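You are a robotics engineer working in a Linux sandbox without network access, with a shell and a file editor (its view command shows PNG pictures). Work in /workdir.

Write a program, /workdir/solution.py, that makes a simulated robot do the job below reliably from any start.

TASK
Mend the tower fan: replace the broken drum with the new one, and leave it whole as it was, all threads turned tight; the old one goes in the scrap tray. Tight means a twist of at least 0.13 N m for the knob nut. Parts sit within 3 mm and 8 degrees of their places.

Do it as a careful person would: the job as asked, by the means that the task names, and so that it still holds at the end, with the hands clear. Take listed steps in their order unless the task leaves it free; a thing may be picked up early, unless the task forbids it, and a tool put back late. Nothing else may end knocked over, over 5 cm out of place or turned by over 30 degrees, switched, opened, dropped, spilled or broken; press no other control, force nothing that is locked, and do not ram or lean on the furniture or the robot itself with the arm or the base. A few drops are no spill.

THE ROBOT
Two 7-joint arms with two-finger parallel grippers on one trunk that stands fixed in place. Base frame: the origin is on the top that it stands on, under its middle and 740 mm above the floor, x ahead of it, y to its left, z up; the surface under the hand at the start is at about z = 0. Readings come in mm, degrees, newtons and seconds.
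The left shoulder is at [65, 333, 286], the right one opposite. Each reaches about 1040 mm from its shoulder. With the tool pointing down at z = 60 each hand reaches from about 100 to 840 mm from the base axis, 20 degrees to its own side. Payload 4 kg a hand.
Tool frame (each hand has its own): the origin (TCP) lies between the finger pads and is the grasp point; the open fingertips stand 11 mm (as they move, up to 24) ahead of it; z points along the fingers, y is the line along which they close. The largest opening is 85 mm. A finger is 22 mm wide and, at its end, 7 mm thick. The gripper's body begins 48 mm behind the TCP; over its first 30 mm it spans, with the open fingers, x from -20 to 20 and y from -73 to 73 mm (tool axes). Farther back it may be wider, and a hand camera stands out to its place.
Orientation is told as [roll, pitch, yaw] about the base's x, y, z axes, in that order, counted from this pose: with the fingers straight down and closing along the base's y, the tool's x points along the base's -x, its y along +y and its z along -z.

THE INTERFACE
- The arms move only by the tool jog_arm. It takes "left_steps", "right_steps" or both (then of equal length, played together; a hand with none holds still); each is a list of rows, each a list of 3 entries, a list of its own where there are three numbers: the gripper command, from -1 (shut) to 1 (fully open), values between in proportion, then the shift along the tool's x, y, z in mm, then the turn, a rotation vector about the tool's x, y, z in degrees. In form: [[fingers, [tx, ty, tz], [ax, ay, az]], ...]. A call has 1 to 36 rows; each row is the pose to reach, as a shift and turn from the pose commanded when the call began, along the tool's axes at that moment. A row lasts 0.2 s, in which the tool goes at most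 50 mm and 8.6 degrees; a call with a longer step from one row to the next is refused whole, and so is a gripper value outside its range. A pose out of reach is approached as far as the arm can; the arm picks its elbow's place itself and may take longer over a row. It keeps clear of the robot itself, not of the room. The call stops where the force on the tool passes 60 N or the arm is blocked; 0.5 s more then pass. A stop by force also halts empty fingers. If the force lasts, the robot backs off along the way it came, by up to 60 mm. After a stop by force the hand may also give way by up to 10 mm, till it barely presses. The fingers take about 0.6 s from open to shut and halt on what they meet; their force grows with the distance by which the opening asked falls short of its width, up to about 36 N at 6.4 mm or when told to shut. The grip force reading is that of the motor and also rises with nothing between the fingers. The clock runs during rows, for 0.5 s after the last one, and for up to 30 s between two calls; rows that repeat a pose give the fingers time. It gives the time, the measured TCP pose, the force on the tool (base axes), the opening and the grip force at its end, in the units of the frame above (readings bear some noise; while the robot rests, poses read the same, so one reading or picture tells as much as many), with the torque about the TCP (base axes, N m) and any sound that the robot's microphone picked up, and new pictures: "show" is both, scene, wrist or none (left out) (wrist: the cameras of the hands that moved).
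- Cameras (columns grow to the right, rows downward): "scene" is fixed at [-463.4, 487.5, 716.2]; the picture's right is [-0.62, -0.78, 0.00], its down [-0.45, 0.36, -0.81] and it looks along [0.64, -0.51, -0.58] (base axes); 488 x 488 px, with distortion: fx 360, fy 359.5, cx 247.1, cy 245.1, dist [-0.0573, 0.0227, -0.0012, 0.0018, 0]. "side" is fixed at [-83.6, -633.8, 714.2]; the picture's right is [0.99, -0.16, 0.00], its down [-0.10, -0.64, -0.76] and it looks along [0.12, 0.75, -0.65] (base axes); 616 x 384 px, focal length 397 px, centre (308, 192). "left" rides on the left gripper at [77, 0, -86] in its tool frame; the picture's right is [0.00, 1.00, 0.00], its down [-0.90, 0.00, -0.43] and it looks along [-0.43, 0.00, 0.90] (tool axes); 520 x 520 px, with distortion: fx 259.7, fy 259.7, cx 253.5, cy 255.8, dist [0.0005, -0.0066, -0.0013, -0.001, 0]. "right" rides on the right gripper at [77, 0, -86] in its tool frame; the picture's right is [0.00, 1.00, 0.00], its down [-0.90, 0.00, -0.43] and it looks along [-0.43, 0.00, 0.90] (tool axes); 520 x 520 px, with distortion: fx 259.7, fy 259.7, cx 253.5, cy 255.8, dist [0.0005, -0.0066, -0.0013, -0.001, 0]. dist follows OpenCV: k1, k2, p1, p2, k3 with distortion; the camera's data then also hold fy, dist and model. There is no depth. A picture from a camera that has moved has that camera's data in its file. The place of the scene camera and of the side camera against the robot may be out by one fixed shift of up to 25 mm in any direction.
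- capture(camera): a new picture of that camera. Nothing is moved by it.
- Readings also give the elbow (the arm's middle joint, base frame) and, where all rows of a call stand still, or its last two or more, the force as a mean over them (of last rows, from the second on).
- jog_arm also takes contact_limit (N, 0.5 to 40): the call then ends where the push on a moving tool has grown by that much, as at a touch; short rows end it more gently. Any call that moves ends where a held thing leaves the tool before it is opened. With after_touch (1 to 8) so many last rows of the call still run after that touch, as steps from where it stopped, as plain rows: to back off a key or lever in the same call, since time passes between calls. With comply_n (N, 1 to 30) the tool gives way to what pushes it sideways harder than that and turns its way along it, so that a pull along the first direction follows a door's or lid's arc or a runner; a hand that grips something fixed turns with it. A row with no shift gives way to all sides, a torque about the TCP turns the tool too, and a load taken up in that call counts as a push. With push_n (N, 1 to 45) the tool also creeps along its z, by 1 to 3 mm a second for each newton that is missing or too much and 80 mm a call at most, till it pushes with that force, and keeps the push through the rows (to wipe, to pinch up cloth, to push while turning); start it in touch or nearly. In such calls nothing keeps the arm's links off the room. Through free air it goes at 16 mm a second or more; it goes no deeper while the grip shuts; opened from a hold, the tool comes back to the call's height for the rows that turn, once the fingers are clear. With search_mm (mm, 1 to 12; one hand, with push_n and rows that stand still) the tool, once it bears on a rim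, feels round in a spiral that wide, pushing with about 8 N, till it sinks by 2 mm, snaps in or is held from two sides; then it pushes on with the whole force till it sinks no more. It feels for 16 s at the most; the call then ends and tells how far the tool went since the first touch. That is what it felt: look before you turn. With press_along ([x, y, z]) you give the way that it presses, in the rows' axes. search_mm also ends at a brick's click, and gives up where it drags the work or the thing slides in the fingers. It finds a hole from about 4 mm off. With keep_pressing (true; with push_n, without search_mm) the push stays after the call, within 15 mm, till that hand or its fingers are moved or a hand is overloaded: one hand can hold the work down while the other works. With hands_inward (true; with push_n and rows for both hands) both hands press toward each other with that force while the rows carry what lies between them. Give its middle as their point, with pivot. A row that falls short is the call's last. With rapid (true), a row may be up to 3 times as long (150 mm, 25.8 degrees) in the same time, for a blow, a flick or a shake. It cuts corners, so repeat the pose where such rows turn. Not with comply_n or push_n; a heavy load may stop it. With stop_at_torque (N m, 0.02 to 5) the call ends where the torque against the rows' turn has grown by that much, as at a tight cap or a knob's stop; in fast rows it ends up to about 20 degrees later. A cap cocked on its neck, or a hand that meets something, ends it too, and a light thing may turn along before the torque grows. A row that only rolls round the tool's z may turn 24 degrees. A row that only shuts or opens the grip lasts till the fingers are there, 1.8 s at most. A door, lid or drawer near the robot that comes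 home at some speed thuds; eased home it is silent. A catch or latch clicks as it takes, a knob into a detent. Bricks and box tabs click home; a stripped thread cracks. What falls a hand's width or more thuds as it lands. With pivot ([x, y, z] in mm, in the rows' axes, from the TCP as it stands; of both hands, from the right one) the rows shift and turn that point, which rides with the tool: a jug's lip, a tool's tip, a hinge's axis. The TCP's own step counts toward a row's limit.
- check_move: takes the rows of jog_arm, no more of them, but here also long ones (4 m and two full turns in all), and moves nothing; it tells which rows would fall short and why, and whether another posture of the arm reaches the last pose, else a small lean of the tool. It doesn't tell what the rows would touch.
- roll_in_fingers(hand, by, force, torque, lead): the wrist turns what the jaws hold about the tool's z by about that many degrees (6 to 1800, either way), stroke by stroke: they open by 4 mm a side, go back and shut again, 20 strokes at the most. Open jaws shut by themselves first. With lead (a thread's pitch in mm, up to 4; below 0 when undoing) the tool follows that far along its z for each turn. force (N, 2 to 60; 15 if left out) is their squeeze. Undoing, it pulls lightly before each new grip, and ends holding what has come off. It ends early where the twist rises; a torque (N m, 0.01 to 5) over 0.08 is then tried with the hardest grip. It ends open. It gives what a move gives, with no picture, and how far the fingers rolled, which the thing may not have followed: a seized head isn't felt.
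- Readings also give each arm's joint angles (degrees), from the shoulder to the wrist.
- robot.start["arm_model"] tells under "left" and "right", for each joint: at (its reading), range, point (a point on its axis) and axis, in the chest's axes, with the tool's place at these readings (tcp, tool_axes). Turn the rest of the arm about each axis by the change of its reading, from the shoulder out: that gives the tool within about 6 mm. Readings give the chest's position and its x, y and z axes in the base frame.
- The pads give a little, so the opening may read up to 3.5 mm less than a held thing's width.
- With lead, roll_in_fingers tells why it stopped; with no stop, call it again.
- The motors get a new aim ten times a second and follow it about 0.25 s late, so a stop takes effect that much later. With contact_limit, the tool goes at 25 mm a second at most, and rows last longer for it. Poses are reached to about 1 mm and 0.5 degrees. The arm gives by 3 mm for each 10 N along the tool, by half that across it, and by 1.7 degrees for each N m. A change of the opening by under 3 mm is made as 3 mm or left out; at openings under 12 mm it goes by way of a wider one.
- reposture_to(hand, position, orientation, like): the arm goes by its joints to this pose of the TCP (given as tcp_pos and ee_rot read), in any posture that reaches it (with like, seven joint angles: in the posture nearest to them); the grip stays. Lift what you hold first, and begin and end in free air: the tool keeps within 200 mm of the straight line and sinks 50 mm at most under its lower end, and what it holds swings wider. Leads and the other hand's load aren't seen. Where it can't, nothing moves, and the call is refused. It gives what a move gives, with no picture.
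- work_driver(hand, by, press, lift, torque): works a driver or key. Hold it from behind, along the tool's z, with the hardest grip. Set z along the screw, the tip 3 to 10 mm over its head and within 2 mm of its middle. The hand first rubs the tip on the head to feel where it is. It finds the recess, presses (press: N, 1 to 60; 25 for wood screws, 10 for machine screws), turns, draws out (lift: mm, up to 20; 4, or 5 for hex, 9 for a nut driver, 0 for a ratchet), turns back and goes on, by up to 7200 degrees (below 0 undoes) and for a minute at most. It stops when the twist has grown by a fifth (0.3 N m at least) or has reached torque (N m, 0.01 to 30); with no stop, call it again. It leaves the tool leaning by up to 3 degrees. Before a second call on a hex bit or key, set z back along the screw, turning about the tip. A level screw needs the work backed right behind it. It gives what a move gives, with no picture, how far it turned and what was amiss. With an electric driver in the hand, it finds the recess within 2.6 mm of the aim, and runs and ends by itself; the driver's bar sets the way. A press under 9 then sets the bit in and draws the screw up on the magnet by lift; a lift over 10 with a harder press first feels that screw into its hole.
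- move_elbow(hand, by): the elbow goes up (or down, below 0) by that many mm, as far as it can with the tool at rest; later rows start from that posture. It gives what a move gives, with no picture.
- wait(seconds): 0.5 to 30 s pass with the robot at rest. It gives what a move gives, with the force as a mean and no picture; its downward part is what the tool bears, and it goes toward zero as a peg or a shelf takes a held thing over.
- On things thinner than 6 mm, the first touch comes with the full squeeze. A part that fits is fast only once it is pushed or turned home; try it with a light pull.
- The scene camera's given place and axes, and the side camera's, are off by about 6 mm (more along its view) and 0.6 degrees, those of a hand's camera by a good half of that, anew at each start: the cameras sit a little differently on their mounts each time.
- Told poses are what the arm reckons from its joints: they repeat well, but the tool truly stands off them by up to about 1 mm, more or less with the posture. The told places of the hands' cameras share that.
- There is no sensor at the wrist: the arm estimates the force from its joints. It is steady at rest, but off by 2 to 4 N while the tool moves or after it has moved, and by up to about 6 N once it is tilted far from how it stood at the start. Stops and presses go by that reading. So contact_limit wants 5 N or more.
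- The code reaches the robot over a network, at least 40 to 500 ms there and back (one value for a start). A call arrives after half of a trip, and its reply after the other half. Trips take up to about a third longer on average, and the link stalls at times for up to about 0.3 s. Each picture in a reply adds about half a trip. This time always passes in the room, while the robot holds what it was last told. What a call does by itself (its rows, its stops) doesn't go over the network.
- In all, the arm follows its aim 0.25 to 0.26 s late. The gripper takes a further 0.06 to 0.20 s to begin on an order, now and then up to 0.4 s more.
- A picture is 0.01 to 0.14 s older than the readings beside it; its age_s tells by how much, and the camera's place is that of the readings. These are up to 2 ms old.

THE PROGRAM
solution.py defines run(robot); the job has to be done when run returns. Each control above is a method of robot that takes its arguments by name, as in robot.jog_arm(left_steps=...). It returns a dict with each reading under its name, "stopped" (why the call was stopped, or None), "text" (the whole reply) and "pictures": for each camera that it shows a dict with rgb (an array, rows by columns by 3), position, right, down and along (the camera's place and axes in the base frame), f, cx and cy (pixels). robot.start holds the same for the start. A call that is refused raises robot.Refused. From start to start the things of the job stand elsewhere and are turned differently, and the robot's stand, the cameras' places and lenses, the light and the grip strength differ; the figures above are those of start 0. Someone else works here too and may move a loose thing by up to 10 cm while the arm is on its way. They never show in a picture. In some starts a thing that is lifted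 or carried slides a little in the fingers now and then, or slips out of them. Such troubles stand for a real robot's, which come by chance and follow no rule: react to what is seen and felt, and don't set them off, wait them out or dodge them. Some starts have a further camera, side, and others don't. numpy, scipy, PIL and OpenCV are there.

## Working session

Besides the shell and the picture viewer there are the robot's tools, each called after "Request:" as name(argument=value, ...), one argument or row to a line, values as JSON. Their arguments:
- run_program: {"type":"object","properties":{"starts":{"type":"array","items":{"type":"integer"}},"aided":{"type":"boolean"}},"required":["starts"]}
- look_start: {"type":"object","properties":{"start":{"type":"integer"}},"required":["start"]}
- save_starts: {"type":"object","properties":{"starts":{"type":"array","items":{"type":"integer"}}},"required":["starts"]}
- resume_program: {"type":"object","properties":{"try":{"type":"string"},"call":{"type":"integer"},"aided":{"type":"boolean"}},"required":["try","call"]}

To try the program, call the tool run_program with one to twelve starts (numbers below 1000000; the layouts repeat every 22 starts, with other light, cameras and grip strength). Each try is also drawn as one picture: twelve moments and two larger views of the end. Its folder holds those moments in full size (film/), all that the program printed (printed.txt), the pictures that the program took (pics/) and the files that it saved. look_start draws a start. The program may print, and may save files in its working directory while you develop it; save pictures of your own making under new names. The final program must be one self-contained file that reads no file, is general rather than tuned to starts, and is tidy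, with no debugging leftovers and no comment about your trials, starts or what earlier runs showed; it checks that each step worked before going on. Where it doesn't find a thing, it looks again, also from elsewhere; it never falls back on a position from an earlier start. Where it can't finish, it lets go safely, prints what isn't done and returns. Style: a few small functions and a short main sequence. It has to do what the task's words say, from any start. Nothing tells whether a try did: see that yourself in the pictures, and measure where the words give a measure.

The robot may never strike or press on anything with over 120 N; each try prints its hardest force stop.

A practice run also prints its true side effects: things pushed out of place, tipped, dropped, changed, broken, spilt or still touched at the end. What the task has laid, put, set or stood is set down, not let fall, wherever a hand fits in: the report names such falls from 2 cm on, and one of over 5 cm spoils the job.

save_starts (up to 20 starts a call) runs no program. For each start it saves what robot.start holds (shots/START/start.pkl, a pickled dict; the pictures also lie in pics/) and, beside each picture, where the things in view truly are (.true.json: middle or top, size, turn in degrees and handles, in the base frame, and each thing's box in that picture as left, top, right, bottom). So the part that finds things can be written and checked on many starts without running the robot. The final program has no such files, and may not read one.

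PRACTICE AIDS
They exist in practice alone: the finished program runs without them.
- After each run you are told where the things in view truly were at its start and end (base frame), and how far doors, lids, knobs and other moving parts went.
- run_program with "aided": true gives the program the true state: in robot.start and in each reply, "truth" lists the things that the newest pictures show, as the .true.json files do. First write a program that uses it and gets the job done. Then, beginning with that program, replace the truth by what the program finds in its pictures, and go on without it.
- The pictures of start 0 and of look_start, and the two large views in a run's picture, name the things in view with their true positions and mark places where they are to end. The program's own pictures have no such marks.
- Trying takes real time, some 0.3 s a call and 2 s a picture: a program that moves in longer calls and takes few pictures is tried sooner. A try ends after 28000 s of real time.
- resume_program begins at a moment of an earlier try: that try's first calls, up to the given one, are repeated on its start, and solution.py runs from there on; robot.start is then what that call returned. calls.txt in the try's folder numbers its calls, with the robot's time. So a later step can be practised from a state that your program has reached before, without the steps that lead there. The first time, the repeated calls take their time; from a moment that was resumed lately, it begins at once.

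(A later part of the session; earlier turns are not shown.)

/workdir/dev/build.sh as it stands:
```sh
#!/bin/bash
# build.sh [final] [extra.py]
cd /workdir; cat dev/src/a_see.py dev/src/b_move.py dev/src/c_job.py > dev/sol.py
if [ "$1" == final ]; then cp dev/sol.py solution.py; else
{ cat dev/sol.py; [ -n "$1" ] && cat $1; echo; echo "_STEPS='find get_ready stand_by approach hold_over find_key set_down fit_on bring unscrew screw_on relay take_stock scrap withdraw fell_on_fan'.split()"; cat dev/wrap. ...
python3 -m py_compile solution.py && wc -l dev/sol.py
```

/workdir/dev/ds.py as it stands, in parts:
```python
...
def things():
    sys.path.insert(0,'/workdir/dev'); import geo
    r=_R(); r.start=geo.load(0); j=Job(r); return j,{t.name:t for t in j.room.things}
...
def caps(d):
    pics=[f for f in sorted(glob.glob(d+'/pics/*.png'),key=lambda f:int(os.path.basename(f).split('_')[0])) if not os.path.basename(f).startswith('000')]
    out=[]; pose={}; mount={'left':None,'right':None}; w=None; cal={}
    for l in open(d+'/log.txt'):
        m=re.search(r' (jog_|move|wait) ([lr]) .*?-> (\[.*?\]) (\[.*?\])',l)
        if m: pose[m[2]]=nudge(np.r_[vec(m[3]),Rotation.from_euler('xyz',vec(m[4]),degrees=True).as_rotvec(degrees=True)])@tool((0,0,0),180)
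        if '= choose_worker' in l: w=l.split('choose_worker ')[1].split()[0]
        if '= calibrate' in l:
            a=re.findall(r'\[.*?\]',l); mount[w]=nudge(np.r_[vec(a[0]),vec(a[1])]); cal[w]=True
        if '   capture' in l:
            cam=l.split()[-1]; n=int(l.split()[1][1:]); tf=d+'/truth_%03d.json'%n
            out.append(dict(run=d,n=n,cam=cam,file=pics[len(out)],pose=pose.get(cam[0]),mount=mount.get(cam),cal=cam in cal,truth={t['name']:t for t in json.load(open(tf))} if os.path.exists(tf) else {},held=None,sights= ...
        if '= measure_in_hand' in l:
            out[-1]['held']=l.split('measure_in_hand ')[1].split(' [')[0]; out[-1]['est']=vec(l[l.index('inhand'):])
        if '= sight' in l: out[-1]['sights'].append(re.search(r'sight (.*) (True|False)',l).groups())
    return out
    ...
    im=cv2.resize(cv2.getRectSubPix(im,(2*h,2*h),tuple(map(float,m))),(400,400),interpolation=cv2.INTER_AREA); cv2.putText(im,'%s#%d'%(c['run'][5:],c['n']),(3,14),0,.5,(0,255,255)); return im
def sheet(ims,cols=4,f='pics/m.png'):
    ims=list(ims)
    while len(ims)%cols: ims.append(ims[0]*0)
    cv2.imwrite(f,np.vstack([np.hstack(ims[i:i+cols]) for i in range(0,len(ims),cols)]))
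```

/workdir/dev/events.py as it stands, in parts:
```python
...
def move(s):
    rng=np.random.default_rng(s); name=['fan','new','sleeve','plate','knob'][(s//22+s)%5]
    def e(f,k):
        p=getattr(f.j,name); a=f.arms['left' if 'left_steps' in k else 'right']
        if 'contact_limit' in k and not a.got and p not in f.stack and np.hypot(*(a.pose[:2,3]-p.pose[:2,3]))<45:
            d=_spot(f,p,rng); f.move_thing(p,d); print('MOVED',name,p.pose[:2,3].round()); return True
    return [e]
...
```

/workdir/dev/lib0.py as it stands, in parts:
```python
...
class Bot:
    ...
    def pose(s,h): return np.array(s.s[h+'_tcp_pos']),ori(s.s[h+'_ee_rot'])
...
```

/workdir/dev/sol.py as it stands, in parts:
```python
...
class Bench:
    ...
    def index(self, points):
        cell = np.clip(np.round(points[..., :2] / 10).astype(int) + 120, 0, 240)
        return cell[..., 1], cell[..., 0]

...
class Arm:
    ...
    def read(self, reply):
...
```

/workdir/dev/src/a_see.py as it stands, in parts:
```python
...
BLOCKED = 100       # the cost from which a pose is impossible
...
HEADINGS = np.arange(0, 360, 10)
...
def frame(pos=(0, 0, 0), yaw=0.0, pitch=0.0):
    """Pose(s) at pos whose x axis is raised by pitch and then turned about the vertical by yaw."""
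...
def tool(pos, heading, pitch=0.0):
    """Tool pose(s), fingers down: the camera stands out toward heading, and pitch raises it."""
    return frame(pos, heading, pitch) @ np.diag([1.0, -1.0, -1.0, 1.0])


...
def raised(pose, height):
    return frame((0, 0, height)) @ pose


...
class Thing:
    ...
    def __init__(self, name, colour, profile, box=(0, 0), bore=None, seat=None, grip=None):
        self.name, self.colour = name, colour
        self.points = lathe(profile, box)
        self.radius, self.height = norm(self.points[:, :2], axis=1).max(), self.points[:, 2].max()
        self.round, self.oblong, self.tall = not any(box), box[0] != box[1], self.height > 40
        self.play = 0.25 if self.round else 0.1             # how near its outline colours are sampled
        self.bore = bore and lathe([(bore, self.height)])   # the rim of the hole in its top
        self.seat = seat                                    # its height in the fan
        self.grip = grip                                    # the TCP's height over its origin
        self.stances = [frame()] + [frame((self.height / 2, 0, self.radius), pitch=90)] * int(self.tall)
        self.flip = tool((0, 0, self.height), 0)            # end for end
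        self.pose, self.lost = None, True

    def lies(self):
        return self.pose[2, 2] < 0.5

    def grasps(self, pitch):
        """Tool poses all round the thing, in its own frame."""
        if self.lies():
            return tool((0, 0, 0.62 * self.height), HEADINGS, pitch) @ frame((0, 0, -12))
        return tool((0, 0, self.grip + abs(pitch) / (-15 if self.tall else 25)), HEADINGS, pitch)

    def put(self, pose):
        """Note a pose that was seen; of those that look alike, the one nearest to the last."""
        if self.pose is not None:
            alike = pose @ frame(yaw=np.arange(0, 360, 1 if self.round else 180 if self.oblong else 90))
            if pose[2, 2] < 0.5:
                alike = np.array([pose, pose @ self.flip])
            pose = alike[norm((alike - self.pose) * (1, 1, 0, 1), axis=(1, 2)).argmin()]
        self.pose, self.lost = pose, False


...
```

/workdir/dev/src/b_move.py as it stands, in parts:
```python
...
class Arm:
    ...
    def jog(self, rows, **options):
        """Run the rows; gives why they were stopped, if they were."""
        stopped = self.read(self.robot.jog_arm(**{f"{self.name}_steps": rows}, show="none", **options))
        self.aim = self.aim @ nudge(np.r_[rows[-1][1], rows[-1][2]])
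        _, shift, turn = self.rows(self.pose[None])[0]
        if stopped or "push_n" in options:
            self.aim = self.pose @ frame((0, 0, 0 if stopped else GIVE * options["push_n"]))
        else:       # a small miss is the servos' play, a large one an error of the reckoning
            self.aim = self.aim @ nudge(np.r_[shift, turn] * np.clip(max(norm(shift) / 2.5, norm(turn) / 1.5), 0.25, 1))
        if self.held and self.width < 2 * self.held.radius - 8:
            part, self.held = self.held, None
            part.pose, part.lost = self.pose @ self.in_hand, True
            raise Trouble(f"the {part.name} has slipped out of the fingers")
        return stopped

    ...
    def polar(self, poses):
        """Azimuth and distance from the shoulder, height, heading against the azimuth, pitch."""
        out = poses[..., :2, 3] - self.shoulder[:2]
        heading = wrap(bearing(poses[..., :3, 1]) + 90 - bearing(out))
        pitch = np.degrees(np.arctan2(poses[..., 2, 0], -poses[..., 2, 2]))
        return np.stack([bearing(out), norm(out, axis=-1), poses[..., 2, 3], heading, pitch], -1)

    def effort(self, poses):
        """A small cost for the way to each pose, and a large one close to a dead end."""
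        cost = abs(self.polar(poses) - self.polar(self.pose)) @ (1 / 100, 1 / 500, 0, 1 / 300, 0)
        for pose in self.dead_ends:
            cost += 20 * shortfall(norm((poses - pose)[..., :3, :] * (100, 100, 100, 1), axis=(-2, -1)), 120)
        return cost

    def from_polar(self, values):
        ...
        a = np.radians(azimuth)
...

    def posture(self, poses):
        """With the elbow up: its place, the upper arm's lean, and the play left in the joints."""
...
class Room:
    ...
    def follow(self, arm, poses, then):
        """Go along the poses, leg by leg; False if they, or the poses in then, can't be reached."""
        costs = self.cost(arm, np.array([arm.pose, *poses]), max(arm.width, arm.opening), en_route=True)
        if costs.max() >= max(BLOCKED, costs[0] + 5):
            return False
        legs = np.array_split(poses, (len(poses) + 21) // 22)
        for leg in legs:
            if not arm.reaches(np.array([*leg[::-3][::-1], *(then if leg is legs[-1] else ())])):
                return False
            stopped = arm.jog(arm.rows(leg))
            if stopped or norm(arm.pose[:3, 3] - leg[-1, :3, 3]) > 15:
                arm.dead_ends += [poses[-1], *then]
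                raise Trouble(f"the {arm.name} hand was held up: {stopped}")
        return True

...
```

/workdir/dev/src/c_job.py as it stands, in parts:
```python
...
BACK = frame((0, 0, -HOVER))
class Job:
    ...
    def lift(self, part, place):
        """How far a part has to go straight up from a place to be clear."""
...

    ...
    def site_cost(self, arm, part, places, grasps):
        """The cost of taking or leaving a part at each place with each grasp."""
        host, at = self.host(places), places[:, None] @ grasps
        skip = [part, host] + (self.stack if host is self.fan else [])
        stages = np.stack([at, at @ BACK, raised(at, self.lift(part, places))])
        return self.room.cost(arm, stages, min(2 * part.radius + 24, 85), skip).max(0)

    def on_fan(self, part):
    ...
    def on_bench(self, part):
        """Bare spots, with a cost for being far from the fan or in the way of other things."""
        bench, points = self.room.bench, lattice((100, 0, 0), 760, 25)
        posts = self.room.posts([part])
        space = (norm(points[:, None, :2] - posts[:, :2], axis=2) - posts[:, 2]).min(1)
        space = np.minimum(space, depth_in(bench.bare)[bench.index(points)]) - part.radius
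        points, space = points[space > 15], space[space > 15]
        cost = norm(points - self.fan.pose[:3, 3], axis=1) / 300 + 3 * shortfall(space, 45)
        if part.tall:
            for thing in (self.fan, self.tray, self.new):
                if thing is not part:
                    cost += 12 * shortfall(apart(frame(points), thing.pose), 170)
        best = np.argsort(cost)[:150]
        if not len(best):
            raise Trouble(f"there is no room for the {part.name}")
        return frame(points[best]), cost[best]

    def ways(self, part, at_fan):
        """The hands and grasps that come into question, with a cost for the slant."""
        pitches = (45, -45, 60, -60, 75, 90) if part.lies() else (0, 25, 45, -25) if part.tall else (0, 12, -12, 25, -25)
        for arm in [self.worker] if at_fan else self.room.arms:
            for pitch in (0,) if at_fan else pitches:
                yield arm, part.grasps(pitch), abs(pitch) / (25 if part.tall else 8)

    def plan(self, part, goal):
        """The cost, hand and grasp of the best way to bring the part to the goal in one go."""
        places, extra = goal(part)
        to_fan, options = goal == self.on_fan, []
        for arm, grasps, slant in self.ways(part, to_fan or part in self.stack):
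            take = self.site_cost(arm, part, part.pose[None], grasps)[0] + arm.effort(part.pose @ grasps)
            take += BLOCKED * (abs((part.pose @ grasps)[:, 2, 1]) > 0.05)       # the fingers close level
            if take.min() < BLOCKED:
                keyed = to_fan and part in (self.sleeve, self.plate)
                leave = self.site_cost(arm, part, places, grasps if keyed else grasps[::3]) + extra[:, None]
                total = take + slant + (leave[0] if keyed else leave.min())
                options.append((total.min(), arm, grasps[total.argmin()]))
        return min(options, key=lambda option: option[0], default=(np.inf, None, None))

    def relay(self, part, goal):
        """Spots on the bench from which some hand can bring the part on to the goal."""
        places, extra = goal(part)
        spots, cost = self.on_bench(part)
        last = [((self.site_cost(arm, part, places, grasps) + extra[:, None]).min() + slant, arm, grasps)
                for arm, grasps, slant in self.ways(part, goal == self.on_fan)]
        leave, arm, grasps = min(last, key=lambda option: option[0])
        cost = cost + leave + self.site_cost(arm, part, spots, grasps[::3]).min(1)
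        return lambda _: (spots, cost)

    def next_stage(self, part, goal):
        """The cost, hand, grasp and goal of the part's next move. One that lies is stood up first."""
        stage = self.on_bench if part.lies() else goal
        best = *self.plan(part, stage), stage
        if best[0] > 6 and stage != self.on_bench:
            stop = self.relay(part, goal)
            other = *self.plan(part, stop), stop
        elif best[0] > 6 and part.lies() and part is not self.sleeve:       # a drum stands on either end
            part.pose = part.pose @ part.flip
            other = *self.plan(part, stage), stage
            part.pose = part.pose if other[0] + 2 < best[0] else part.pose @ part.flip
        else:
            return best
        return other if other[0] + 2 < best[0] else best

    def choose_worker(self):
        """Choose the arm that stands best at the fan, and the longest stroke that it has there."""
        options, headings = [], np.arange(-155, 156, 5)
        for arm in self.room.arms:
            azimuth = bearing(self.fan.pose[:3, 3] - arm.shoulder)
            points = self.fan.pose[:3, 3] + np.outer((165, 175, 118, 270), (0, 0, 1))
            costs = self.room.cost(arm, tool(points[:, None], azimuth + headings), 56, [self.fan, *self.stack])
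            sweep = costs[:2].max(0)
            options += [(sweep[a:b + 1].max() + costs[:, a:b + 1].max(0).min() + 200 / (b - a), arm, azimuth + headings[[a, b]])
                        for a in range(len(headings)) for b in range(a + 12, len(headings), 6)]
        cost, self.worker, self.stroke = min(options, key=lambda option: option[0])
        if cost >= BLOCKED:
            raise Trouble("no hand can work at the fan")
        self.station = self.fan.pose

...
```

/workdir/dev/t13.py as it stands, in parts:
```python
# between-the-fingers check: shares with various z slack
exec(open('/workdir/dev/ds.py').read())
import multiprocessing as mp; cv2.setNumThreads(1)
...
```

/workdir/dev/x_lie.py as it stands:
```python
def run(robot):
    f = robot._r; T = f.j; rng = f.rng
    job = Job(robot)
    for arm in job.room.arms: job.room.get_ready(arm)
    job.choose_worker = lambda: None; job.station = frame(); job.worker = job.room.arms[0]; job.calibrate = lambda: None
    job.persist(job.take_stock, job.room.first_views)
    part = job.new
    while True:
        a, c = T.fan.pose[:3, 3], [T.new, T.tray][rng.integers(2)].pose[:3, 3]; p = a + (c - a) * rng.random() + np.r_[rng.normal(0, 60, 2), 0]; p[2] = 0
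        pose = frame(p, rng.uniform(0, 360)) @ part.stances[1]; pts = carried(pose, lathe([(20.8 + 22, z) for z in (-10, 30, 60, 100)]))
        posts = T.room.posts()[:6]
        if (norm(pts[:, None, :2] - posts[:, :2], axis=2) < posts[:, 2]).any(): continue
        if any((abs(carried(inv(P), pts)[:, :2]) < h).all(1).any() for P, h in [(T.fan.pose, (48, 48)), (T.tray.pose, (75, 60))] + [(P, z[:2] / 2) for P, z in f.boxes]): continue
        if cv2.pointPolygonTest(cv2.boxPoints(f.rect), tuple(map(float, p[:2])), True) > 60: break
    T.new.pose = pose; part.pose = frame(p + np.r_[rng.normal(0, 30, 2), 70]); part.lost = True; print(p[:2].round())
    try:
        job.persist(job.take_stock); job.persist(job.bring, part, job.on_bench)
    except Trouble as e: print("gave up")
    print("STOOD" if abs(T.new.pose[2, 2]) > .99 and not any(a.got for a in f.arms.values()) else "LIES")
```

Request:
run_program(
  starts=[0,1,2,3,6,7,8,11],
  aided=true,
)

```text
start 0: the program ran to its end; ended at 192 s after 127 calls; force stops 0; side effects: none; picture: runs/024_start0/film.png
truly, at the start (base frame, mm): tower fan foot middle [159.0, 67.0, 74.0], turned -62.0 degrees; drum middle [112.0, 232.0, 45.0], turned -49.0 degrees; louvre sleeve middle [159.0, 67.0, 75.0], turned -62.0 degrees; top plate middle [159.0, 67.0, 131.0], turned -62.0 degrees; knob nut middle [159.0, 67.0, 147.0], turned -62.0 degrees; broken drum middle [159.0, 67.0, 76.0], turned -62.0 degrees; scrap tray top [31.0, -187.0, 4.0], turned -79.0 degrees; tower fan leaflet middle [393.0, 262.0, 133.0], turned -74.0 degrees; blower drum carton middle [450.0, -320.0, 55.0], turned -88.0 degrees
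truly, at the end (base frame, mm): tower fan foot middle [159.0, 67.0, 74.0], turned -62.0 degrees; drum middle [66.0, 88.0, 21.0], turned -16.0 degrees; louvre sleeve middle [159.0, 67.0, 75.0], turned -62.0 degrees; top plate middle [159.0, 67.0, 131.0], turned -62.0 degrees; knob nut middle [159.0, 67.0, 147.0], turned -62.0 degrees; scrap tray top [31.0, -187.0, 4.0], turned -79.0 degrees; tower fan leaflet middle [393.0, 262.0, 133.0], turned -74.0 degrees
drop [ 25. 180.  76.] -> [-13.0, 220.0, 21.0] tilt 90 est [-16. 222.  21.]
Trouble: the new drum isn't where it was
stood up 180
drop [ 94. 159.  66.] -> [66.0, 88.0, 21.0] tilt 90 est [61. 88. 21.]
Trouble: no hand can bring the new drum to its place
Trouble: no hand can bring the new drum to its place
Trouble: no hand can bring the new drum to its place
Trouble: no hand can bring the new drum to its place
Trouble: no hand can bring the new drum to its place
Trouble: no hand can bring the new drum to its place
gave up it keeps going wrong

start 1: the program ran to its end; ended at 218 s after 134 calls; force stops 0; side effects: none; picture: runs/024_start1/film.png
truly, at the start (base frame, mm): tower fan foot middle [254.0, 89.0, 74.0], turned -174.0 degrees; drum middle [217.0, -101.0, 45.0], turned -71.0 degrees; louvre sleeve middle [254.0, 89.0, 75.0], turned -174.0 degrees; top plate middle [254.0, 89.0, 131.0], turned -174.0 degrees; knob nut middle [254.0, 89.0, 147.0], turned -174.0 degrees; broken drum middle [254.0, 89.0, 76.0], turned -174.0 degrees; scrap tray top [74.0, -174.0, 4.0], turned -70.0 degrees; tower fan leaflet middle [487.0, 24.0, 133.0], turned -84.0 degrees; scrap tray middle [74.0, -174.0, 14.0], turned -70.0 degrees
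truly, at the end (base frame, mm): tower fan foot middle [254.0, 89.0, 74.0], turned -174.0 degrees; drum middle [323.0, -76.0, 45.0], turned 177.0 degrees; louvre sleeve middle [254.0, 89.0, 75.0], turned -174.0 degrees; top plate middle [254.0, 89.0, 131.0], turned -174.0 degrees; knob nut middle [254.0, 89.0, 147.0], turned -174.0 degrees; broken drum middle [254.0, 89.0, 76.0], turned -174.0 degrees; scrap tray top [74.0, -174.0, 4.0], turned -70.0 degrees; tower fan leaflet middle [487.0, 24.0, 133.0], turned -84.0 degrees; scrap tray middle [74.0, -174.0, 14.0], turned -70.0 degrees; blower drum carton middle [500.0, -420.0, 55.0], turned -88.0 degrees
drop [ 279. -198.   60.] -> [210.0, -192.0, 21.0] tilt 90 est [ 208. -191.   21.]
stood up 0
drop [213. -59.  52.] -> [223.0, -58.0, 45.0] tilt 0 est [220. -60.  45.]
drop [ 306. -152.   53.] -> [353.0, -172.0, 21.0] tilt 90 est [ 354. -175.   21.]
stood up 180

start 2: the program ran to its end; ended at 118 s after 78 calls; force stops 0; side effects: none; picture: runs/024_start2/film.png
truly, at the start (base frame, mm): tower fan foot middle [63.0, 147.0, 74.0], turned 117.0 degrees; drum middle [235.0, 224.0, 45.0], turned 117.0 degrees; louvre sleeve middle [63.0, 147.0, 75.0], turned 117.0 degrees; top plate middle [63.0, 147.0, 131.0], turned 117.0 degrees; knob nut middle [63.0, 147.0, 147.0], turned 117.0 degrees; broken drum middle [63.0, 147.0, 76.0], turned 117.0 degrees; scrap tray top [186.0, 528.0, 4.0], turned 79.0 degrees; scrap tray middle [186.0, 528.0, 14.0], turned 79.0 degrees
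truly, at the end (base frame, mm): tower fan foot middle [63.0, 147.0, 74.0], turned 117.0 degrees; drum middle [209.0, 109.0, 45.0], turned 117.0 degrees; louvre sleeve middle [63.0, 147.0, 75.0], turned 117.0 degrees; top plate middle [63.0, 147.0, 131.0], turned 117.0 degrees; knob nut middle [63.0, 147.0, 147.0], turned 117.0 degrees; broken drum middle [63.0, 147.0, 76.0], turned 117.0 degrees; scrap tray top [186.0, 528.0, 4.0], turned 79.0 degrees; scrap tray middle [186.0, 528.0, 14.0], turned 79.0 degrees
drop [209. 105.  50.] -> [215.0, 127.0, 45.0] tilt 0 est [214. 127.  45.]
drop [162.   3.  60.] -> [165.0, 11.0, 45.0] tilt 0 est [165.  11.  45.]
drop [214. 121.  50.] -> [209.0, 109.0, 45.0] tilt 0 est [208. 109.  45.]

start 3: the program ran to its end; ended at 211 s after 149 calls; force stops 0; side effects: none; picture: runs/024_start3/film.png
truly, at the start (base frame, mm): tower fan foot middle [233.0, -200.0, 74.0], turned -23.0 degrees; drum middle [49.0, -152.0, 45.0], turned 145.0 degrees; louvre sleeve middle [233.0, -200.0, 75.0], turned -23.0 degrees; top plate middle [233.0, -200.0, 131.0], turned -23.0 degrees; knob nut middle [233.0, -200.0, 147.0], turned -23.0 degrees; broken drum middle [233.0, -200.0, 76.0], turned -23.0 degrees; scrap tray top [363.0, -390.0, 4.0], turned 171.0 degrees; tower fan leaflet middle [395.0, -86.0, 133.0], turned -49.0 degrees; scrap tray middle [363.0, -390.0, 14.0], turned 171.0 degrees
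truly, at the end (base frame, mm): tower fan foot middle [233.0, -200.0, 74.0], turned -23.0 degrees; drum middle [-126.0, -102.0, 45.0], turned 147.0 degrees; louvre sleeve middle [233.0, -200.0, 75.0], turned -23.0 degrees; top plate middle [233.0, -200.0, 131.0], turned -23.0 degrees; knob nut middle [233.0, -200.0, 147.0], turned -23.0 degrees; scrap tray top [363.0, -390.0, 4.0], turned 171.0 degrees; tower fan leaflet middle [395.0, -86.0, 133.0], turned -49.0 degrees
drop [  75. -111.   98.] -> [8.0, -107.0, 21.0] tilt 90 est [   8. -103.   21.]
stood up 180
drop [  59. -177.   62.] -> [95.0, -161.0, 21.0] tilt 90 est [  98. -164.   21.]
stood up 0
drop [  -3. -136.   79.] -> [40.0, -182.0, 21.0] tilt 90 est [  41. -179.   21.]
stood up 180

start 6: the program ran to its end; ended at 189 s after 113 calls; force stops 0; side effects: none; picture: runs/024_start6/film.png
truly, at the start (base frame, mm): tower fan foot middle [141.0, -31.0, 74.0], turned 114.0 degrees; drum middle [11.0, -160.0, 45.0], turned 74.0 degrees; louvre sleeve middle [141.0, -31.0, 75.0], turned 114.0 degrees; top plate middle [141.0, -31.0, 131.0], turned 114.0 degrees; knob nut middle [141.0, -31.0, 147.0], turned 114.0 degrees; broken drum middle [141.0, -31.0, 76.0], turned 114.0 degrees; scrap tray top [157.0, 151.0, 4.0], turned 101.0 degrees
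truly, at the end (base frame, mm): tower fan foot middle [141.0, -31.0, 74.0], turned 114.0 degrees; drum middle [-8.0, -146.0, 45.0], turned 63.0 degrees; louvre sleeve middle [141.0, -31.0, 75.0], turned 114.0 degrees; top plate middle [141.0, -31.0, 131.0], turned 114.0 degrees; knob nut middle [141.0, -31.0, 147.0], turned 114.0 degrees; broken drum middle [141.0, -31.0, 76.0], turned 114.0 degrees; scrap tray top [157.0, 151.0, 4.0], turned 101.0 degrees; tower fan leaflet middle [-244.0, -139.0, 133.0], turned 85.0 degrees; scrap tray middle [157.0, 151.0, 14.0], turned 101.0 degrees
drop [  87. -171.   81.] -> [92.0, -171.0, 45.0] tilt 0 est [  89. -172.   45.]
drop [ 153. -167.   52.] -> [200.0, -192.0, 21.0] tilt 90 est [ 197. -194.   21.]
stood up 180
drop [  13. -155.   54.] -> [-8.0, -146.0, 45.0] tilt 180 est [  -8. -149.   45.]

start 7: the program ran to its end; ended at 239 s after 147 calls; force stops 0; side effects: none; picture: runs/024_start7/film.png
truly, at the start (base frame, mm): tower fan foot middle [119.0, -187.0, 74.0], turned -62.0 degrees; drum middle [215.0, -336.0, 45.0], turned 79.0 degrees; louvre sleeve middle [119.0, -187.0, 75.0], turned -62.0 degrees; top plate middle [119.0, -187.0, 131.0], turned -62.0 degrees; knob nut middle [119.0, -187.0, 147.0], turned -62.0 degrees; scrap tray top [169.0, -607.0, 4.0], turned -91.0 degrees; tower fan leaflet middle [450.0, -351.0, 133.0], turned -84.0 degrees; blower drum carton middle [500.0, -720.0, 55.0], turned -88.0 degrees
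truly, at the end (base frame, mm): tower fan foot middle [119.0, -187.0, 74.0], turned -62.0 degrees; drum middle [150.0, -25.0, 45.0], turned 135.0 degrees; louvre sleeve middle [119.0, -187.0, 75.0], turned -62.0 degrees; top plate middle [119.0, -187.0, 131.0], turned -62.0 degrees; knob nut middle [119.0, -187.0, 147.0], turned -62.0 degrees; broken drum middle [119.0, -187.0, 76.0], turned -62.0 degrees; scrap tray top [169.0, -607.0, 4.0], turned -91.0 degrees; tower fan leaflet middle [450.0, -351.0, 133.0], turned -84.0 degrees
drop [ 234. -124.   66.] -> [223.0, -135.0, 45.0] tilt 0 est [ 223. -134.   45.]
drop [ 237. -266.   60.] -> [257.0, -208.0, 21.0] tilt 90 est [ 257. -207.   21.]
Trouble: the left hand finds no way
stood up 0
drop [204. -72.  82.] -> [143.0, -49.0, 21.0] tilt 90 est [144. -51.  21.]
stood up 180

start 8: the program ran to its end; ended at 274 s after 151 calls; force stops 0; side effects: none; picture: runs/024_start8/film.png
truly, at the start (base frame, mm): tower fan foot middle [20.0, 174.0, 74.0], turned -26.0 degrees; drum middle [183.0, 160.0, 45.0], turned 169.0 degrees; louvre sleeve middle [20.0, 174.0, 75.0], turned -26.0 degrees; top plate middle [20.0, 174.0, 131.0], turned -26.0 degrees; knob nut middle [20.0, 174.0, 147.0], turned -26.0 degrees; scrap tray top [206.0, -147.0, 4.0], turned -76.0 degrees; tower fan leaflet middle [440.0, 206.0, 133.0], turned -109.0 degrees
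truly, at the end (base frame, mm): tower fan foot middle [20.0, 174.0, 74.0], turned -26.0 degrees; drum middle [169.0, 224.0, 45.0], turned -140.0 degrees; louvre sleeve middle [20.0, 174.0, 75.0], turned -26.0 degrees; top plate middle [20.0, 174.0, 131.0], turned -26.0 degrees; knob nut middle [20.0, 174.0, 147.0], turned -26.0 degrees; broken drum middle [20.0, 174.0, 76.0], turned -26.0 degrees; scrap tray top [206.0, -147.0, 4.0], turned -76.0 degrees; tower fan leaflet middle [440.0, 206.0, 133.0], turned -109.0 degrees; scrap tray middle [206.0, -147.0, 14.0], turned -76.0 degrees
drop [165.  54.  74.] -> [229.0, 87.0, 21.0] tilt 90 est [230.  83.  21.]
stood up 180
drop [146.  64.  51.] -> [170.0, 21.0, 21.0] tilt 90 est [172.  25.  21.]
stood up 180
drop [195. 239.  67.] -> [233.0, 179.0, 21.0] tilt 90 est [227. 183.  21.]
stood up 180

start 11: the program ran to its end; ended at 215 s after 124 calls; force stops 0; side effects: none; picture: runs/024_start11/film.png
truly, at the start (base frame, mm): tower fan foot middle [86.0, -91.0, 74.0], turned -30.0 degrees; drum middle [186.0, -181.0, 45.0], turned 158.0 degrees; louvre sleeve middle [86.0, -91.0, 75.0], turned -30.0 degrees; top plate middle [86.0, -91.0, 131.0], turned -30.0 degrees; knob nut middle [86.0, -91.0, 147.0], turned -30.0 degrees; scrap tray top [395.0, -453.0, 4.0], turned -16.0 degrees; scrap tray middle [395.0, -453.0, 14.0], turned -16.0 degrees; tower fan leaflet middle [230.0, 29.0, 133.0], turned -45.0 degrees
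truly, at the end (base frame, mm): tower fan foot middle [86.0, -91.0, 74.0], turned -30.0 degrees; drum middle [301.0, -298.0, 45.0], turned 178.0 degrees; louvre sleeve middle [86.0, -91.0, 75.0], turned -30.0 degrees; top plate middle [86.0, -91.0, 131.0], turned -30.0 degrees; scrap tray top [395.0, -453.0, 4.0], turned -16.0 degrees; scrap tray middle [395.0, -453.0, 14.0], turned -16.0 degrees; tower fan leaflet middle [230.0, 29.0, 133.0], turned -45.0 degrees
drop [  19. -181.   50.] -> [28.0, -183.0, 45.0] tilt 0 est [  27. -180.   45.]
drop [ 129. -179.  104.] -> [205.0, -136.0, 21.0] tilt 90 est [ 201. -134.   21.]
stood up 180
drop [ 240. -273.   57.] -> [216.0, -336.0, 21.0] tilt 90 est [ 213. -339.   21.]
stood up 0
```

```bash
cd /workdir && python3 - <<'EOF'
import re,glob
for d in sorted(glob.glob('runs/024_start*')):
    L=open(d+'/log.txt').read().split('\n'); ups=re.findall(r'stood up (\d+)',open(d+'/printed.txt').read()); ev=[]; lying=False; plans=[]
    for l in L:
        if '= sight new drum True' in l:
            ly='t90.0' in l.split('TRUE')[0]
            if lying and not ly: ev.append(plans); plans=[]
            lying=ly
        if lying and '= plan' in l: plans.append(re.search(r'cost (\S+)',l)[1])
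    print(d[9:],ev,ups)
EOF
python3 - <<'EOF'
exec(open('/workdir/dev/ds.py').read())
j,T=things(); ims=[]; d='runs/024_start8'; L=open(d+'/log.txt').read()
ns=[int(x) for x in re.findall(r'#(\d+) = hold ',L)]; C={c['n']:c for c in caps(d)}
for n in ns[:6]:
    c=C[n-2]; im=cv2.imread(c['file'])[170:450,130:380]; im=cv2.resize(np.uint8(255*(im/255.)**.7),None,fx=2,fy=2,interpolation=cv2.INTER_CUBIC); cv2.putText(im,'tilt %s'%c['truth']['drum']['tilt'],(5,20),0,.7,(0,255,255),2); ims.append(im)
cv2.imwrite('pics/m.png',np.vstack([np.hstack(ims[:3]),np.hstack(ims[3:])]))
EOF
```

```text
start0 [['125.8', '4.7']] ['180']
start1 [['6.7', '5.1'], ['10.8', '3.0']] ['0', '180']
start11 [['inf', '8.2'], ['118.3', '6.5']] ['180', '0']
start2 [] []
start3 [['inf', '7.2'], ['127.9', '7.6'], ['127.7', '9.9']] ['180', '0', '180']
start6 [['7.1', '3.5']] ['180']
start7 [['6.1', '5.0'], ['inf', '4.2']] ['0', '180']
start8 [['134.4', '4.7'], ['6.4', '5.4'], ['6.3', '8.8']] ['180', '180', '180']
```

View /workdir/pics/m.png

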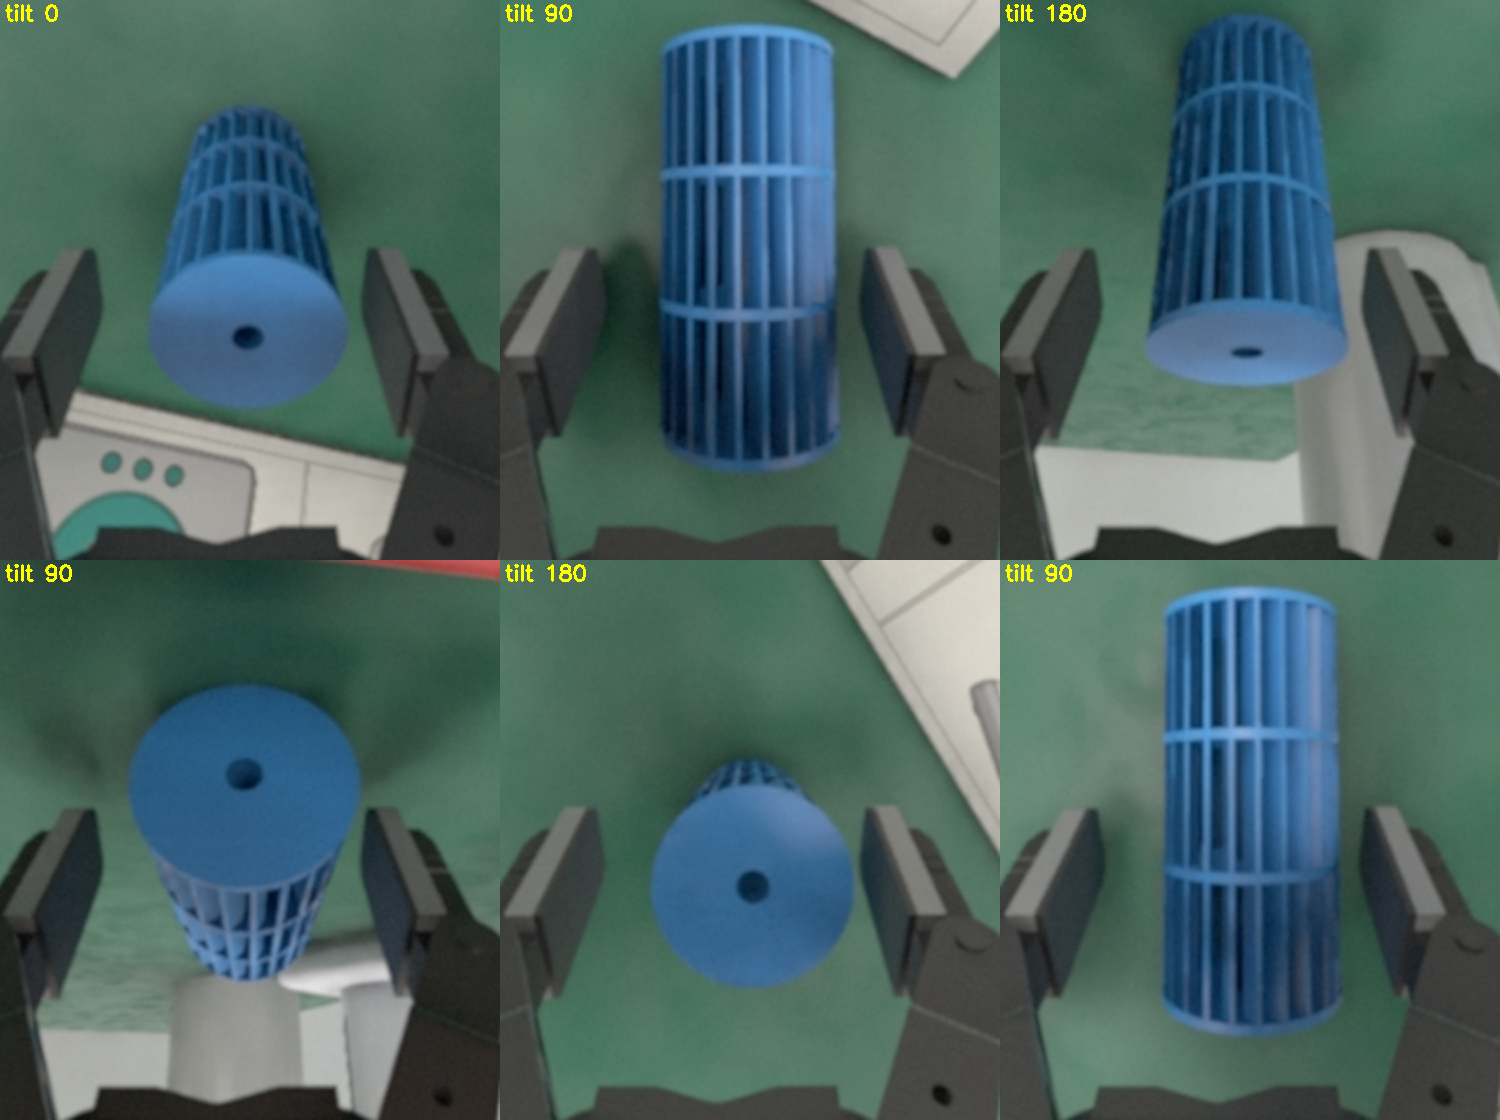

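```bash
cd /workdir && python3 - <<'EOF'
p='dev/src/c_job.py'; s=open(p).read()
def rep(a,b):
    global s
    assert s.count(a)==1,a
    s=s.replace(a,b)
a=s.index('    def next_stage(self'); b=s.index('    def choose_worker')
s=s[:a]+'''    def next_stage(self, part, goal):
        """The cost, hand, grasp and goal of the part's next move. One that lies is stood up first."""
        stage = self.on_bench if part.lies() else goal
        direct = *self.plan(part, stage), stage
        if direct[0] > 6 and (part.lies() or stage != self.on_bench):
            stop = self.relay(part, stage)
            first = *self.plan(part, stop), stop
            if first[0] + 2 < direct[0]:
                return first
        return direct

'''+s[b:]
rep('''        """The cost of taking or leaving a part at each place with each grasp."""
        host, at = self.host(places), places[:, None] @ grasps
        skip = [part, host] + (self.stack if host is self.fan else [])
        stages = np.stack([at, at @ BACK, raised(at, self.lift(part, places))])
        return self.room.cost(arm, stages, min(2 * part.radius + 24, 85), skip).max(0)
''','''        """The cost of taking or leaving a part at each place with each grasp; the fingers close level."""
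        host, at = self.host(places), places[:, None] @ grasps
        skip = [part, host] + (self.stack if host is self.fan else [])
        level, cost = abs(at[..., 2, 1]) < 0.05, np.full(at.shape[:2], np.inf)
        stages = np.stack([at[level], at[level] @ BACK, raised(at[level], self.lift(part, places))])
        cost[level] = self.room.cost(arm, stages, min(2 * part.radius + 24, 85), skip).max(0)
        return cost
''')
rep('''            take += BLOCKED * (abs((part.pose @ grasps)[:, 2, 1]) > 0.05)       # the fingers close level
''','')
rep('''        spots, cost = self.on_bench(part)
        last =''','''        spots, cost = self.on_bench(part)
        if part.lies():
            spots = (spots[::3, None] @ frame(yaw=HEADINGS[::3]) @ part.stances[1]).reshape(-1, 4, 4)
            cost = np.repeat(cost[::3], len(HEADINGS[::3]))
        last =''')
rep('''bench.index(points)]) - part.radius
''','''bench.index(points)])
        space -= part.height / 2 if part.lies() else part.radius
''')
rep('''        pitches = (45, -45, 60, -60, 75, 90) if part.lies() else (0, 25, 45, -25) if part.tall else (0, 12, -12, 25, -25)
''','''        pitches = (0, 25, 45, -25) if part.tall else (0, 12, -12, 25, -25)
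        if part.lies():
            pitches = (45, -45, 60, -60, 75, 90, 105, -105, 120, -120, 135, -135)
''')
open(p,'w').write(s)
p='dev/src/a_see.py'; s=open(p).read()
rep("tool((0, 0, 0.62 * self.height), HEADINGS, pitch)","tool((0, 0, (0.62 if abs(pitch) <= 90 else 0.38) * self.height), HEADINGS, pitch)")
rep('''        self.flip = tool((0, 0, self.height), 0)            # end for end
''','')
rep("alike = np.array([pose, pose @ self.flip])","alike = np.array([pose, pose @ tool((0, 0, self.height), 0)])")
open(p,'w').write(s)
p='dev/x_lie.py'; s=open(p).read()
rep("part.pose = frame(p + np.r_[rng.normal(0, 30, 2), 70])","part.pose = frame(pose[:3, 3] + np.r_[rng.normal(0, 10, 2), 50])")
rep('abs(T.new.pose[2, 2]) > .99','T.new.pose[2, 2] > .99')
open(p,'w').write(s)
EOF
dev/build.sh dev/x_lie.py && time dev/fk $(seq 0 43) | sed "s/FAIL//; s/'fall': (25, '#[0-9]*'),* *//; s/Trouble: //g; s/no hand can bring the new drum to its place/NH/g; s/hand finds no way/NW/g; s/'play': ([^)]*),* *//" | cut -c1-200
```

```text
1183 dev/sol.py
Still running in the background as job /tmp/bash_jobs.1000/e3a458970fc1 (pid 7756).
```

```bash
cat /tmp/bash_jobs.1000/e3a458970fc1/stdout /tmp/bash_jobs.1000/e3a458970fc1/stderr | cut -c1-150
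```

```text
1183 dev/sol.py
0  t28 cpu29 lifts 1 {} [ 93. 185.] | STOOD | 
1  t60 cpu33 lifts 2 {} [230. 208.] | STOOD | 
2  t29 cpu11 lifts 1 {} [198. 252.] | STOOD | 
3  t32 cpu28 lifts 1 {} [  63. -133.] | STOOD | 
4  t18 cpu102 lifts 0 {} [ 370. -328.] | NH | NH | NH | NH | NH | NH | gave up | LIES | 
5  t36 cpu14 lifts 1 {} [151.  33.] | STOOD | 
6  t38 cpu29 lifts 1 {'edge': (-39, '#0'), } [  35. -177.] | STOOD | 
7  t58 cpu33 lifts 2 {} [ 173. -353.] | STOOD | 
8  t32 cpu28 lifts 1 {} [193. 100.] | STOOD | 
9  t55 cpu32 lifts 2 {'edge': (13, '#17')} [143. -90.] | STOOD | 
10  t28 cpu15 lifts 1 {} [ 309. -108.] | STOOD | 
11  t58 cpu37 lifts 2 {} [ 192. -280.] | STOOD | 
12  t28 cpu22 lifts 1 {'edge': (-14, '#17')} ] [ 7.6 -2.3  3.4] | row 20 steps [-5.9 -4.  10.9] [ 1.3 -7.1  1.4] [ 8.  -3.   2.1] | row 21 steps [-15.
13  t52 cpu45 lifts 2 {'leaflet': (19, '#40'), } [ 203. -209.] | the left NW | the left NW | the left NW | STOOD | 
14  t16 cpu102 lifts 0 {'edge': (-29, '#6')} [ 233. -277.] | NH | NH | NH | NH | NH | NH | gave up | LIES | 
15  t62 cpu48 lifts 2 {} [ 60. 143.] | the right NW | the right NW | the right NW | STOOD | 
16  t15 cpu106 lifts 0 {} [150. 169.] | NH | NH | NH | NH | NH | NH | gave up | LIES | 
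17  t50 cpu37 lifts 2 {} [167. 191.] | STOOD | 
18  t38 cpu31 lifts 1 {} [ 211. -107.] | STOOD | 
19  t51 cpu50 lifts 2 {'leaflet': (6, '#23')} [253. 147.] | the right NW | the right NW | the right NW | STOOD | 
20  t40 cpu16 lifts 1 {'leaflet': (5, '#29')} [156.  38.] | STOOD | 
21  t44 cpu40 lifts 2 {} [207.  88.] | STOOD | 
22  t56 cpu38 lifts 2 {} [131. -69.] | STOOD | 
23  t31 cpu35 lifts 1 {} [193. -68.] | STOOD | 
24  t29 cpu15 lifts 1 {} [247. 230.] | STOOD | 
25  t51 cpu48 lifts 2 {} [ -27. -144.] | STOOD | 
26  t36 cpu19 lifts 1 {'leaflet': (15, '#27')} [ 387. -234.] | STOOD | 
27  t34 cpu54 lifts 1 {} [245. -51.] | STOOD | 
28  t27 cpu183 lifts 0 {'edge': (-39, '#0'), } [ -94. -232.] | NH | NH | NH | NH | NH | NH | gave up | LIES | 
29  t60 cpu68 lifts 2 {} [ 262. -434.] | STOOD | 
30  t65 cpu103 lifts 2 {} [106.  92.] | the right NW | STOOD | 
31  t52 cpu39 lifts 2 {} [168. 169.] | the right NW | STOOD | 
32  t45 cpu59 lifts 1 {} [ 310. -410.] | STOOD | 
33  t59 cpu57 lifts 2 {} [ -50. -146.] | STOOD | 
34  t27 cpu55 lifts 1 {} [166. 113.] | STOOD | 
35  t14 cpu181 lifts 0 {} [ 288. -345.] | NH | NH | NH | NH | NH | NH | gave up | LIES | 
36  t64 cpu64 lifts 2 {'edge': (-29, '#6'), 'leaflet': (15, '#29')} [ 249. -289.] | STOOD | 
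37  t33 cpu49 lifts 1 {} [100. 185.] | STOOD | 
38  t57 cpu50 lifts 2 {} [161. 190.] | STOOD | 
39  t56 cpu66 lifts 2 {'hit': (18, '#24'), } [ 74. 145.] | the right NW | STOOD | 
40  t29 cpu25 lifts 1 {} [159. -46.] | STOOD | 
41  t49 cpu88 lifts 2 {} [202.  57.] | the right NW | the right NW | the right NW | STOOD | 
42  t42 cpu50 lifts 1 {} [155.  -9.] | STOOD | 
43  t35 cpu46 lifts 1 {'carton': (23, '#38')} [227. 138.] | STOOD | 

real	19m21.919s
user	33m9.835s
sys	0m16.621s
```

```bash
cd /workdir && python3 - <<'EOF'
p='dev/src/b_move.py'; s=open(p).read()
def rep(a,b):
    global s
    assert s.count(a)==1,a
    s=s.replace(a,b)
rep('''        """A small cost for the way to each pose, and a large one close to a dead end."""
        cost = abs(self.polar(poses) - self.polar(self.pose)) @ (1 / 100, 1 / 500, 0, 1 / 300, 0)
''','''        """A small cost for the way to each pose; a large one for a wrist flip, or close to a dead end."""
        start, ends = self.polar(self.pose), self.polar(poses)
        flips = self.posture(self.from_polar(np.linspace(start + 0 * ends, ends, 12)))[2].min(0) < 0
        cost = abs(ends - start) @ (1 / 100, 1 / 500, 0, 1 / 300, 0) + 5 * (flips & (abs(ends - start)[..., 4] > 55))
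''')
open(p,'w').write(s)
p='dev/src/c_job.py'; s=open(p).read()
rep("last = [((self.site_cost(arm, part, places, grasps) + extra","last = [((self.site_cost(arm, part, places[:50], grasps) + extra")
rep("grasps) + extra[:, None]).min() + slant, arm","grasps) + extra[:50, None]).min() + slant, arm")
open(p,'w').write(s)
EOF
dev/build.sh dev/x_lie.py && time dev/fk 12 13 15 19 30 31 39 41 1 7 | sed "s/FAIL//; s/'fall': (25, '#[0-9]*'),* *//; s/Trouble: //g; s/no hand can bring the new drum to its place/NH/g; s/hand finds no way/NW/g; s/'play': ([^)]*),* *//" | cut -c1-200
```

```text
1185 dev/sol.py
12  t28 cpu41 lifts 1 {'edge': (-14, '#17')} ] [ 7.6 -2.3  3.4] | row 20 steps [-5.9 -4.  10.9] [ 1.3 -7.1  1.4] [ 8.  -3.   2.1] | row 21 steps [-15.4 -16.   25.5] [ 3.2 -6.4  2.1] [ 8.1 -0.9  3. ] |
13  t31 cpu36 lifts 1 {'leaflet': (19, '#35')} [ 203. -209.] | STOOD | 
15  t64 cpu52 lifts 2 {} [ 60. 143.] | the right NW | STOOD | 
19  t31 cpu39 lifts 1 {'leaflet': (6, '#23')} [253. 147.] | STOOD | 
30  t65 cpu61 lifts 2 {} [106.  92.] | the right NW | STOOD | 
31  t33 cpu23 lifts 1 {} [168. 169.] | STOOD | 
39  t56 cpu48 lifts 2 {'hit': (18, '#24'), } [ 74. 145.] | the right NW | STOOD | 
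41  t29 cpu43 lifts 1 {} [202.  57.] | STOOD | 
1  t60 cpu47 lifts 2 {} [230. 208.] | STOOD | 
7  t58 cpu43 lifts 2 {} [ 173. -353.] | STOOD | 
real	3m53.882s
user	5m50.843s
sys	0m10.547s
```

```bash
cd /workdir && python3 - <<'EOF'
p='dev/src/b_move.py'; s=open(p).read()
def rep(a,b):
    global s
    assert s.count(a)==1,a
    s=s.replace(a,b)
rep('''        legs = np.array_split(poses, (len(poses) + 21) // 22)
''','''        longest = 22 if np.ptp(poses[:, 2, 2]) < 0.3 else 12        # rows tilt the tool from the leg's start
        legs = np.array_split(poses, 1 + (len(poses) - 1) // longest)
''')
open(p,'w').write(s)
EOF
dev/build.sh && time EV=slip dev/fk $(seq 0 13) | sed "s/'fall': (25, '#[0-9]*'),* *//; s/Trouble: //g; s/no hand can bring/NH/g; s/hand finds no way/NW/g; s/'play': ([^)]*),* *//; s/has slipped out of the fingers/slip/" | cut -c1-260
```

```text
1186 dev/sol.py
Still running in the background as job /tmp/bash_jobs.1000/77986a6939c0 (pid 8130).
```

```bash
cat /tmp/bash_jobs.1000/77986a6939c0/stdout /tmp/bash_jobs.1000/77986a6939c0/stderr | cut -c1-260; top -bn1 | head -12 | tail -6
```

```text
1186 dev/sol.py
0 OK t451 cpu80 lifts 9 {} 
1 OK t465 cpu88 lifts 9 {} 
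2 OK t505 cpu115 lifts 11 {} DROPPED old [85. 10.] | the broken drum slip | 
3 OK t503 cpu88 lifts 10 {'leaflet': (9, '#155'), } DROPPED plate [ 110. -122.] | the top plate slip | 
4 OK t604 cpu130 lifts 14 {'fall': (23, '#293'), } DROPPED sleeve [ 48. -80.] | the sleeve slip | 
5 OK t491 cpu86 lifts 10 {} DROPPED knob [100.  84.] | the knob nut slip | 
6 OK t455 cpu74 lifts 8 {'edge': (-39, '#0'), } 
7 OK t532 cpu74 lifts 9 {} 
8 OK t670 cpu147 lifts 12 {'q7 right': (-150, '#494')} DROPPED sleeve [196.  46.] | the sleeve slip | the right NW | the right NW | the right NW | the right NW | the right NW | the right NW | Not done: check the scrap tray | The hands may not be clear: the rig
9 OK t421 cpu65 lifts 8 {} DROPPED old [-36. 199.] | the broken drum isn't where it was | 
10 OK t492 cpu79 lifts 11 {} DROPPED plate [ 73. -89.] | the top plate slip | 
11 OK t561 cpu80 lifts 11 {'leaflet': (8, '#163'), } DROPPED sleeve [ 351. -219.] | the sleeve slip | 
12 OK t514 cpu68 lifts 10 {} DROPPED knob [224.  83.] | the knob nut slip | 
13 FAIL t212 cpu35 lifts 1 {}  the fingers | the top plate isn't between the fingers | the top plate isn't between the fingers | the top plate isn't between the fingers | the top plate isn't between the fingers | Not done: take off the top plate, take off the 

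real	10m23.187s
user	18m7.066s
sys	0m11.245s
  PID USER      PR  NI    VIRT    RES    SHR S  %CPU  %MEM     TIME+ COMMAND
  435 root      20   0   29892  15308   5556 S   4.8   0.4   6:35.05 python3.13
 8181 agent     20   0    8484   5600   3340 R   4.8   0.1   0:00.01 top
    1 root      10 -10   63492  12116   9164 S   0.0   0.3   1:18.58 process_a+
    2 root      20   0       0      0      0 S   0.0   0.0   0:00.02 kthreadd
    3 root      20   0       0      0      0 S   0.0   0.0   0:00.00 pool_work+
```

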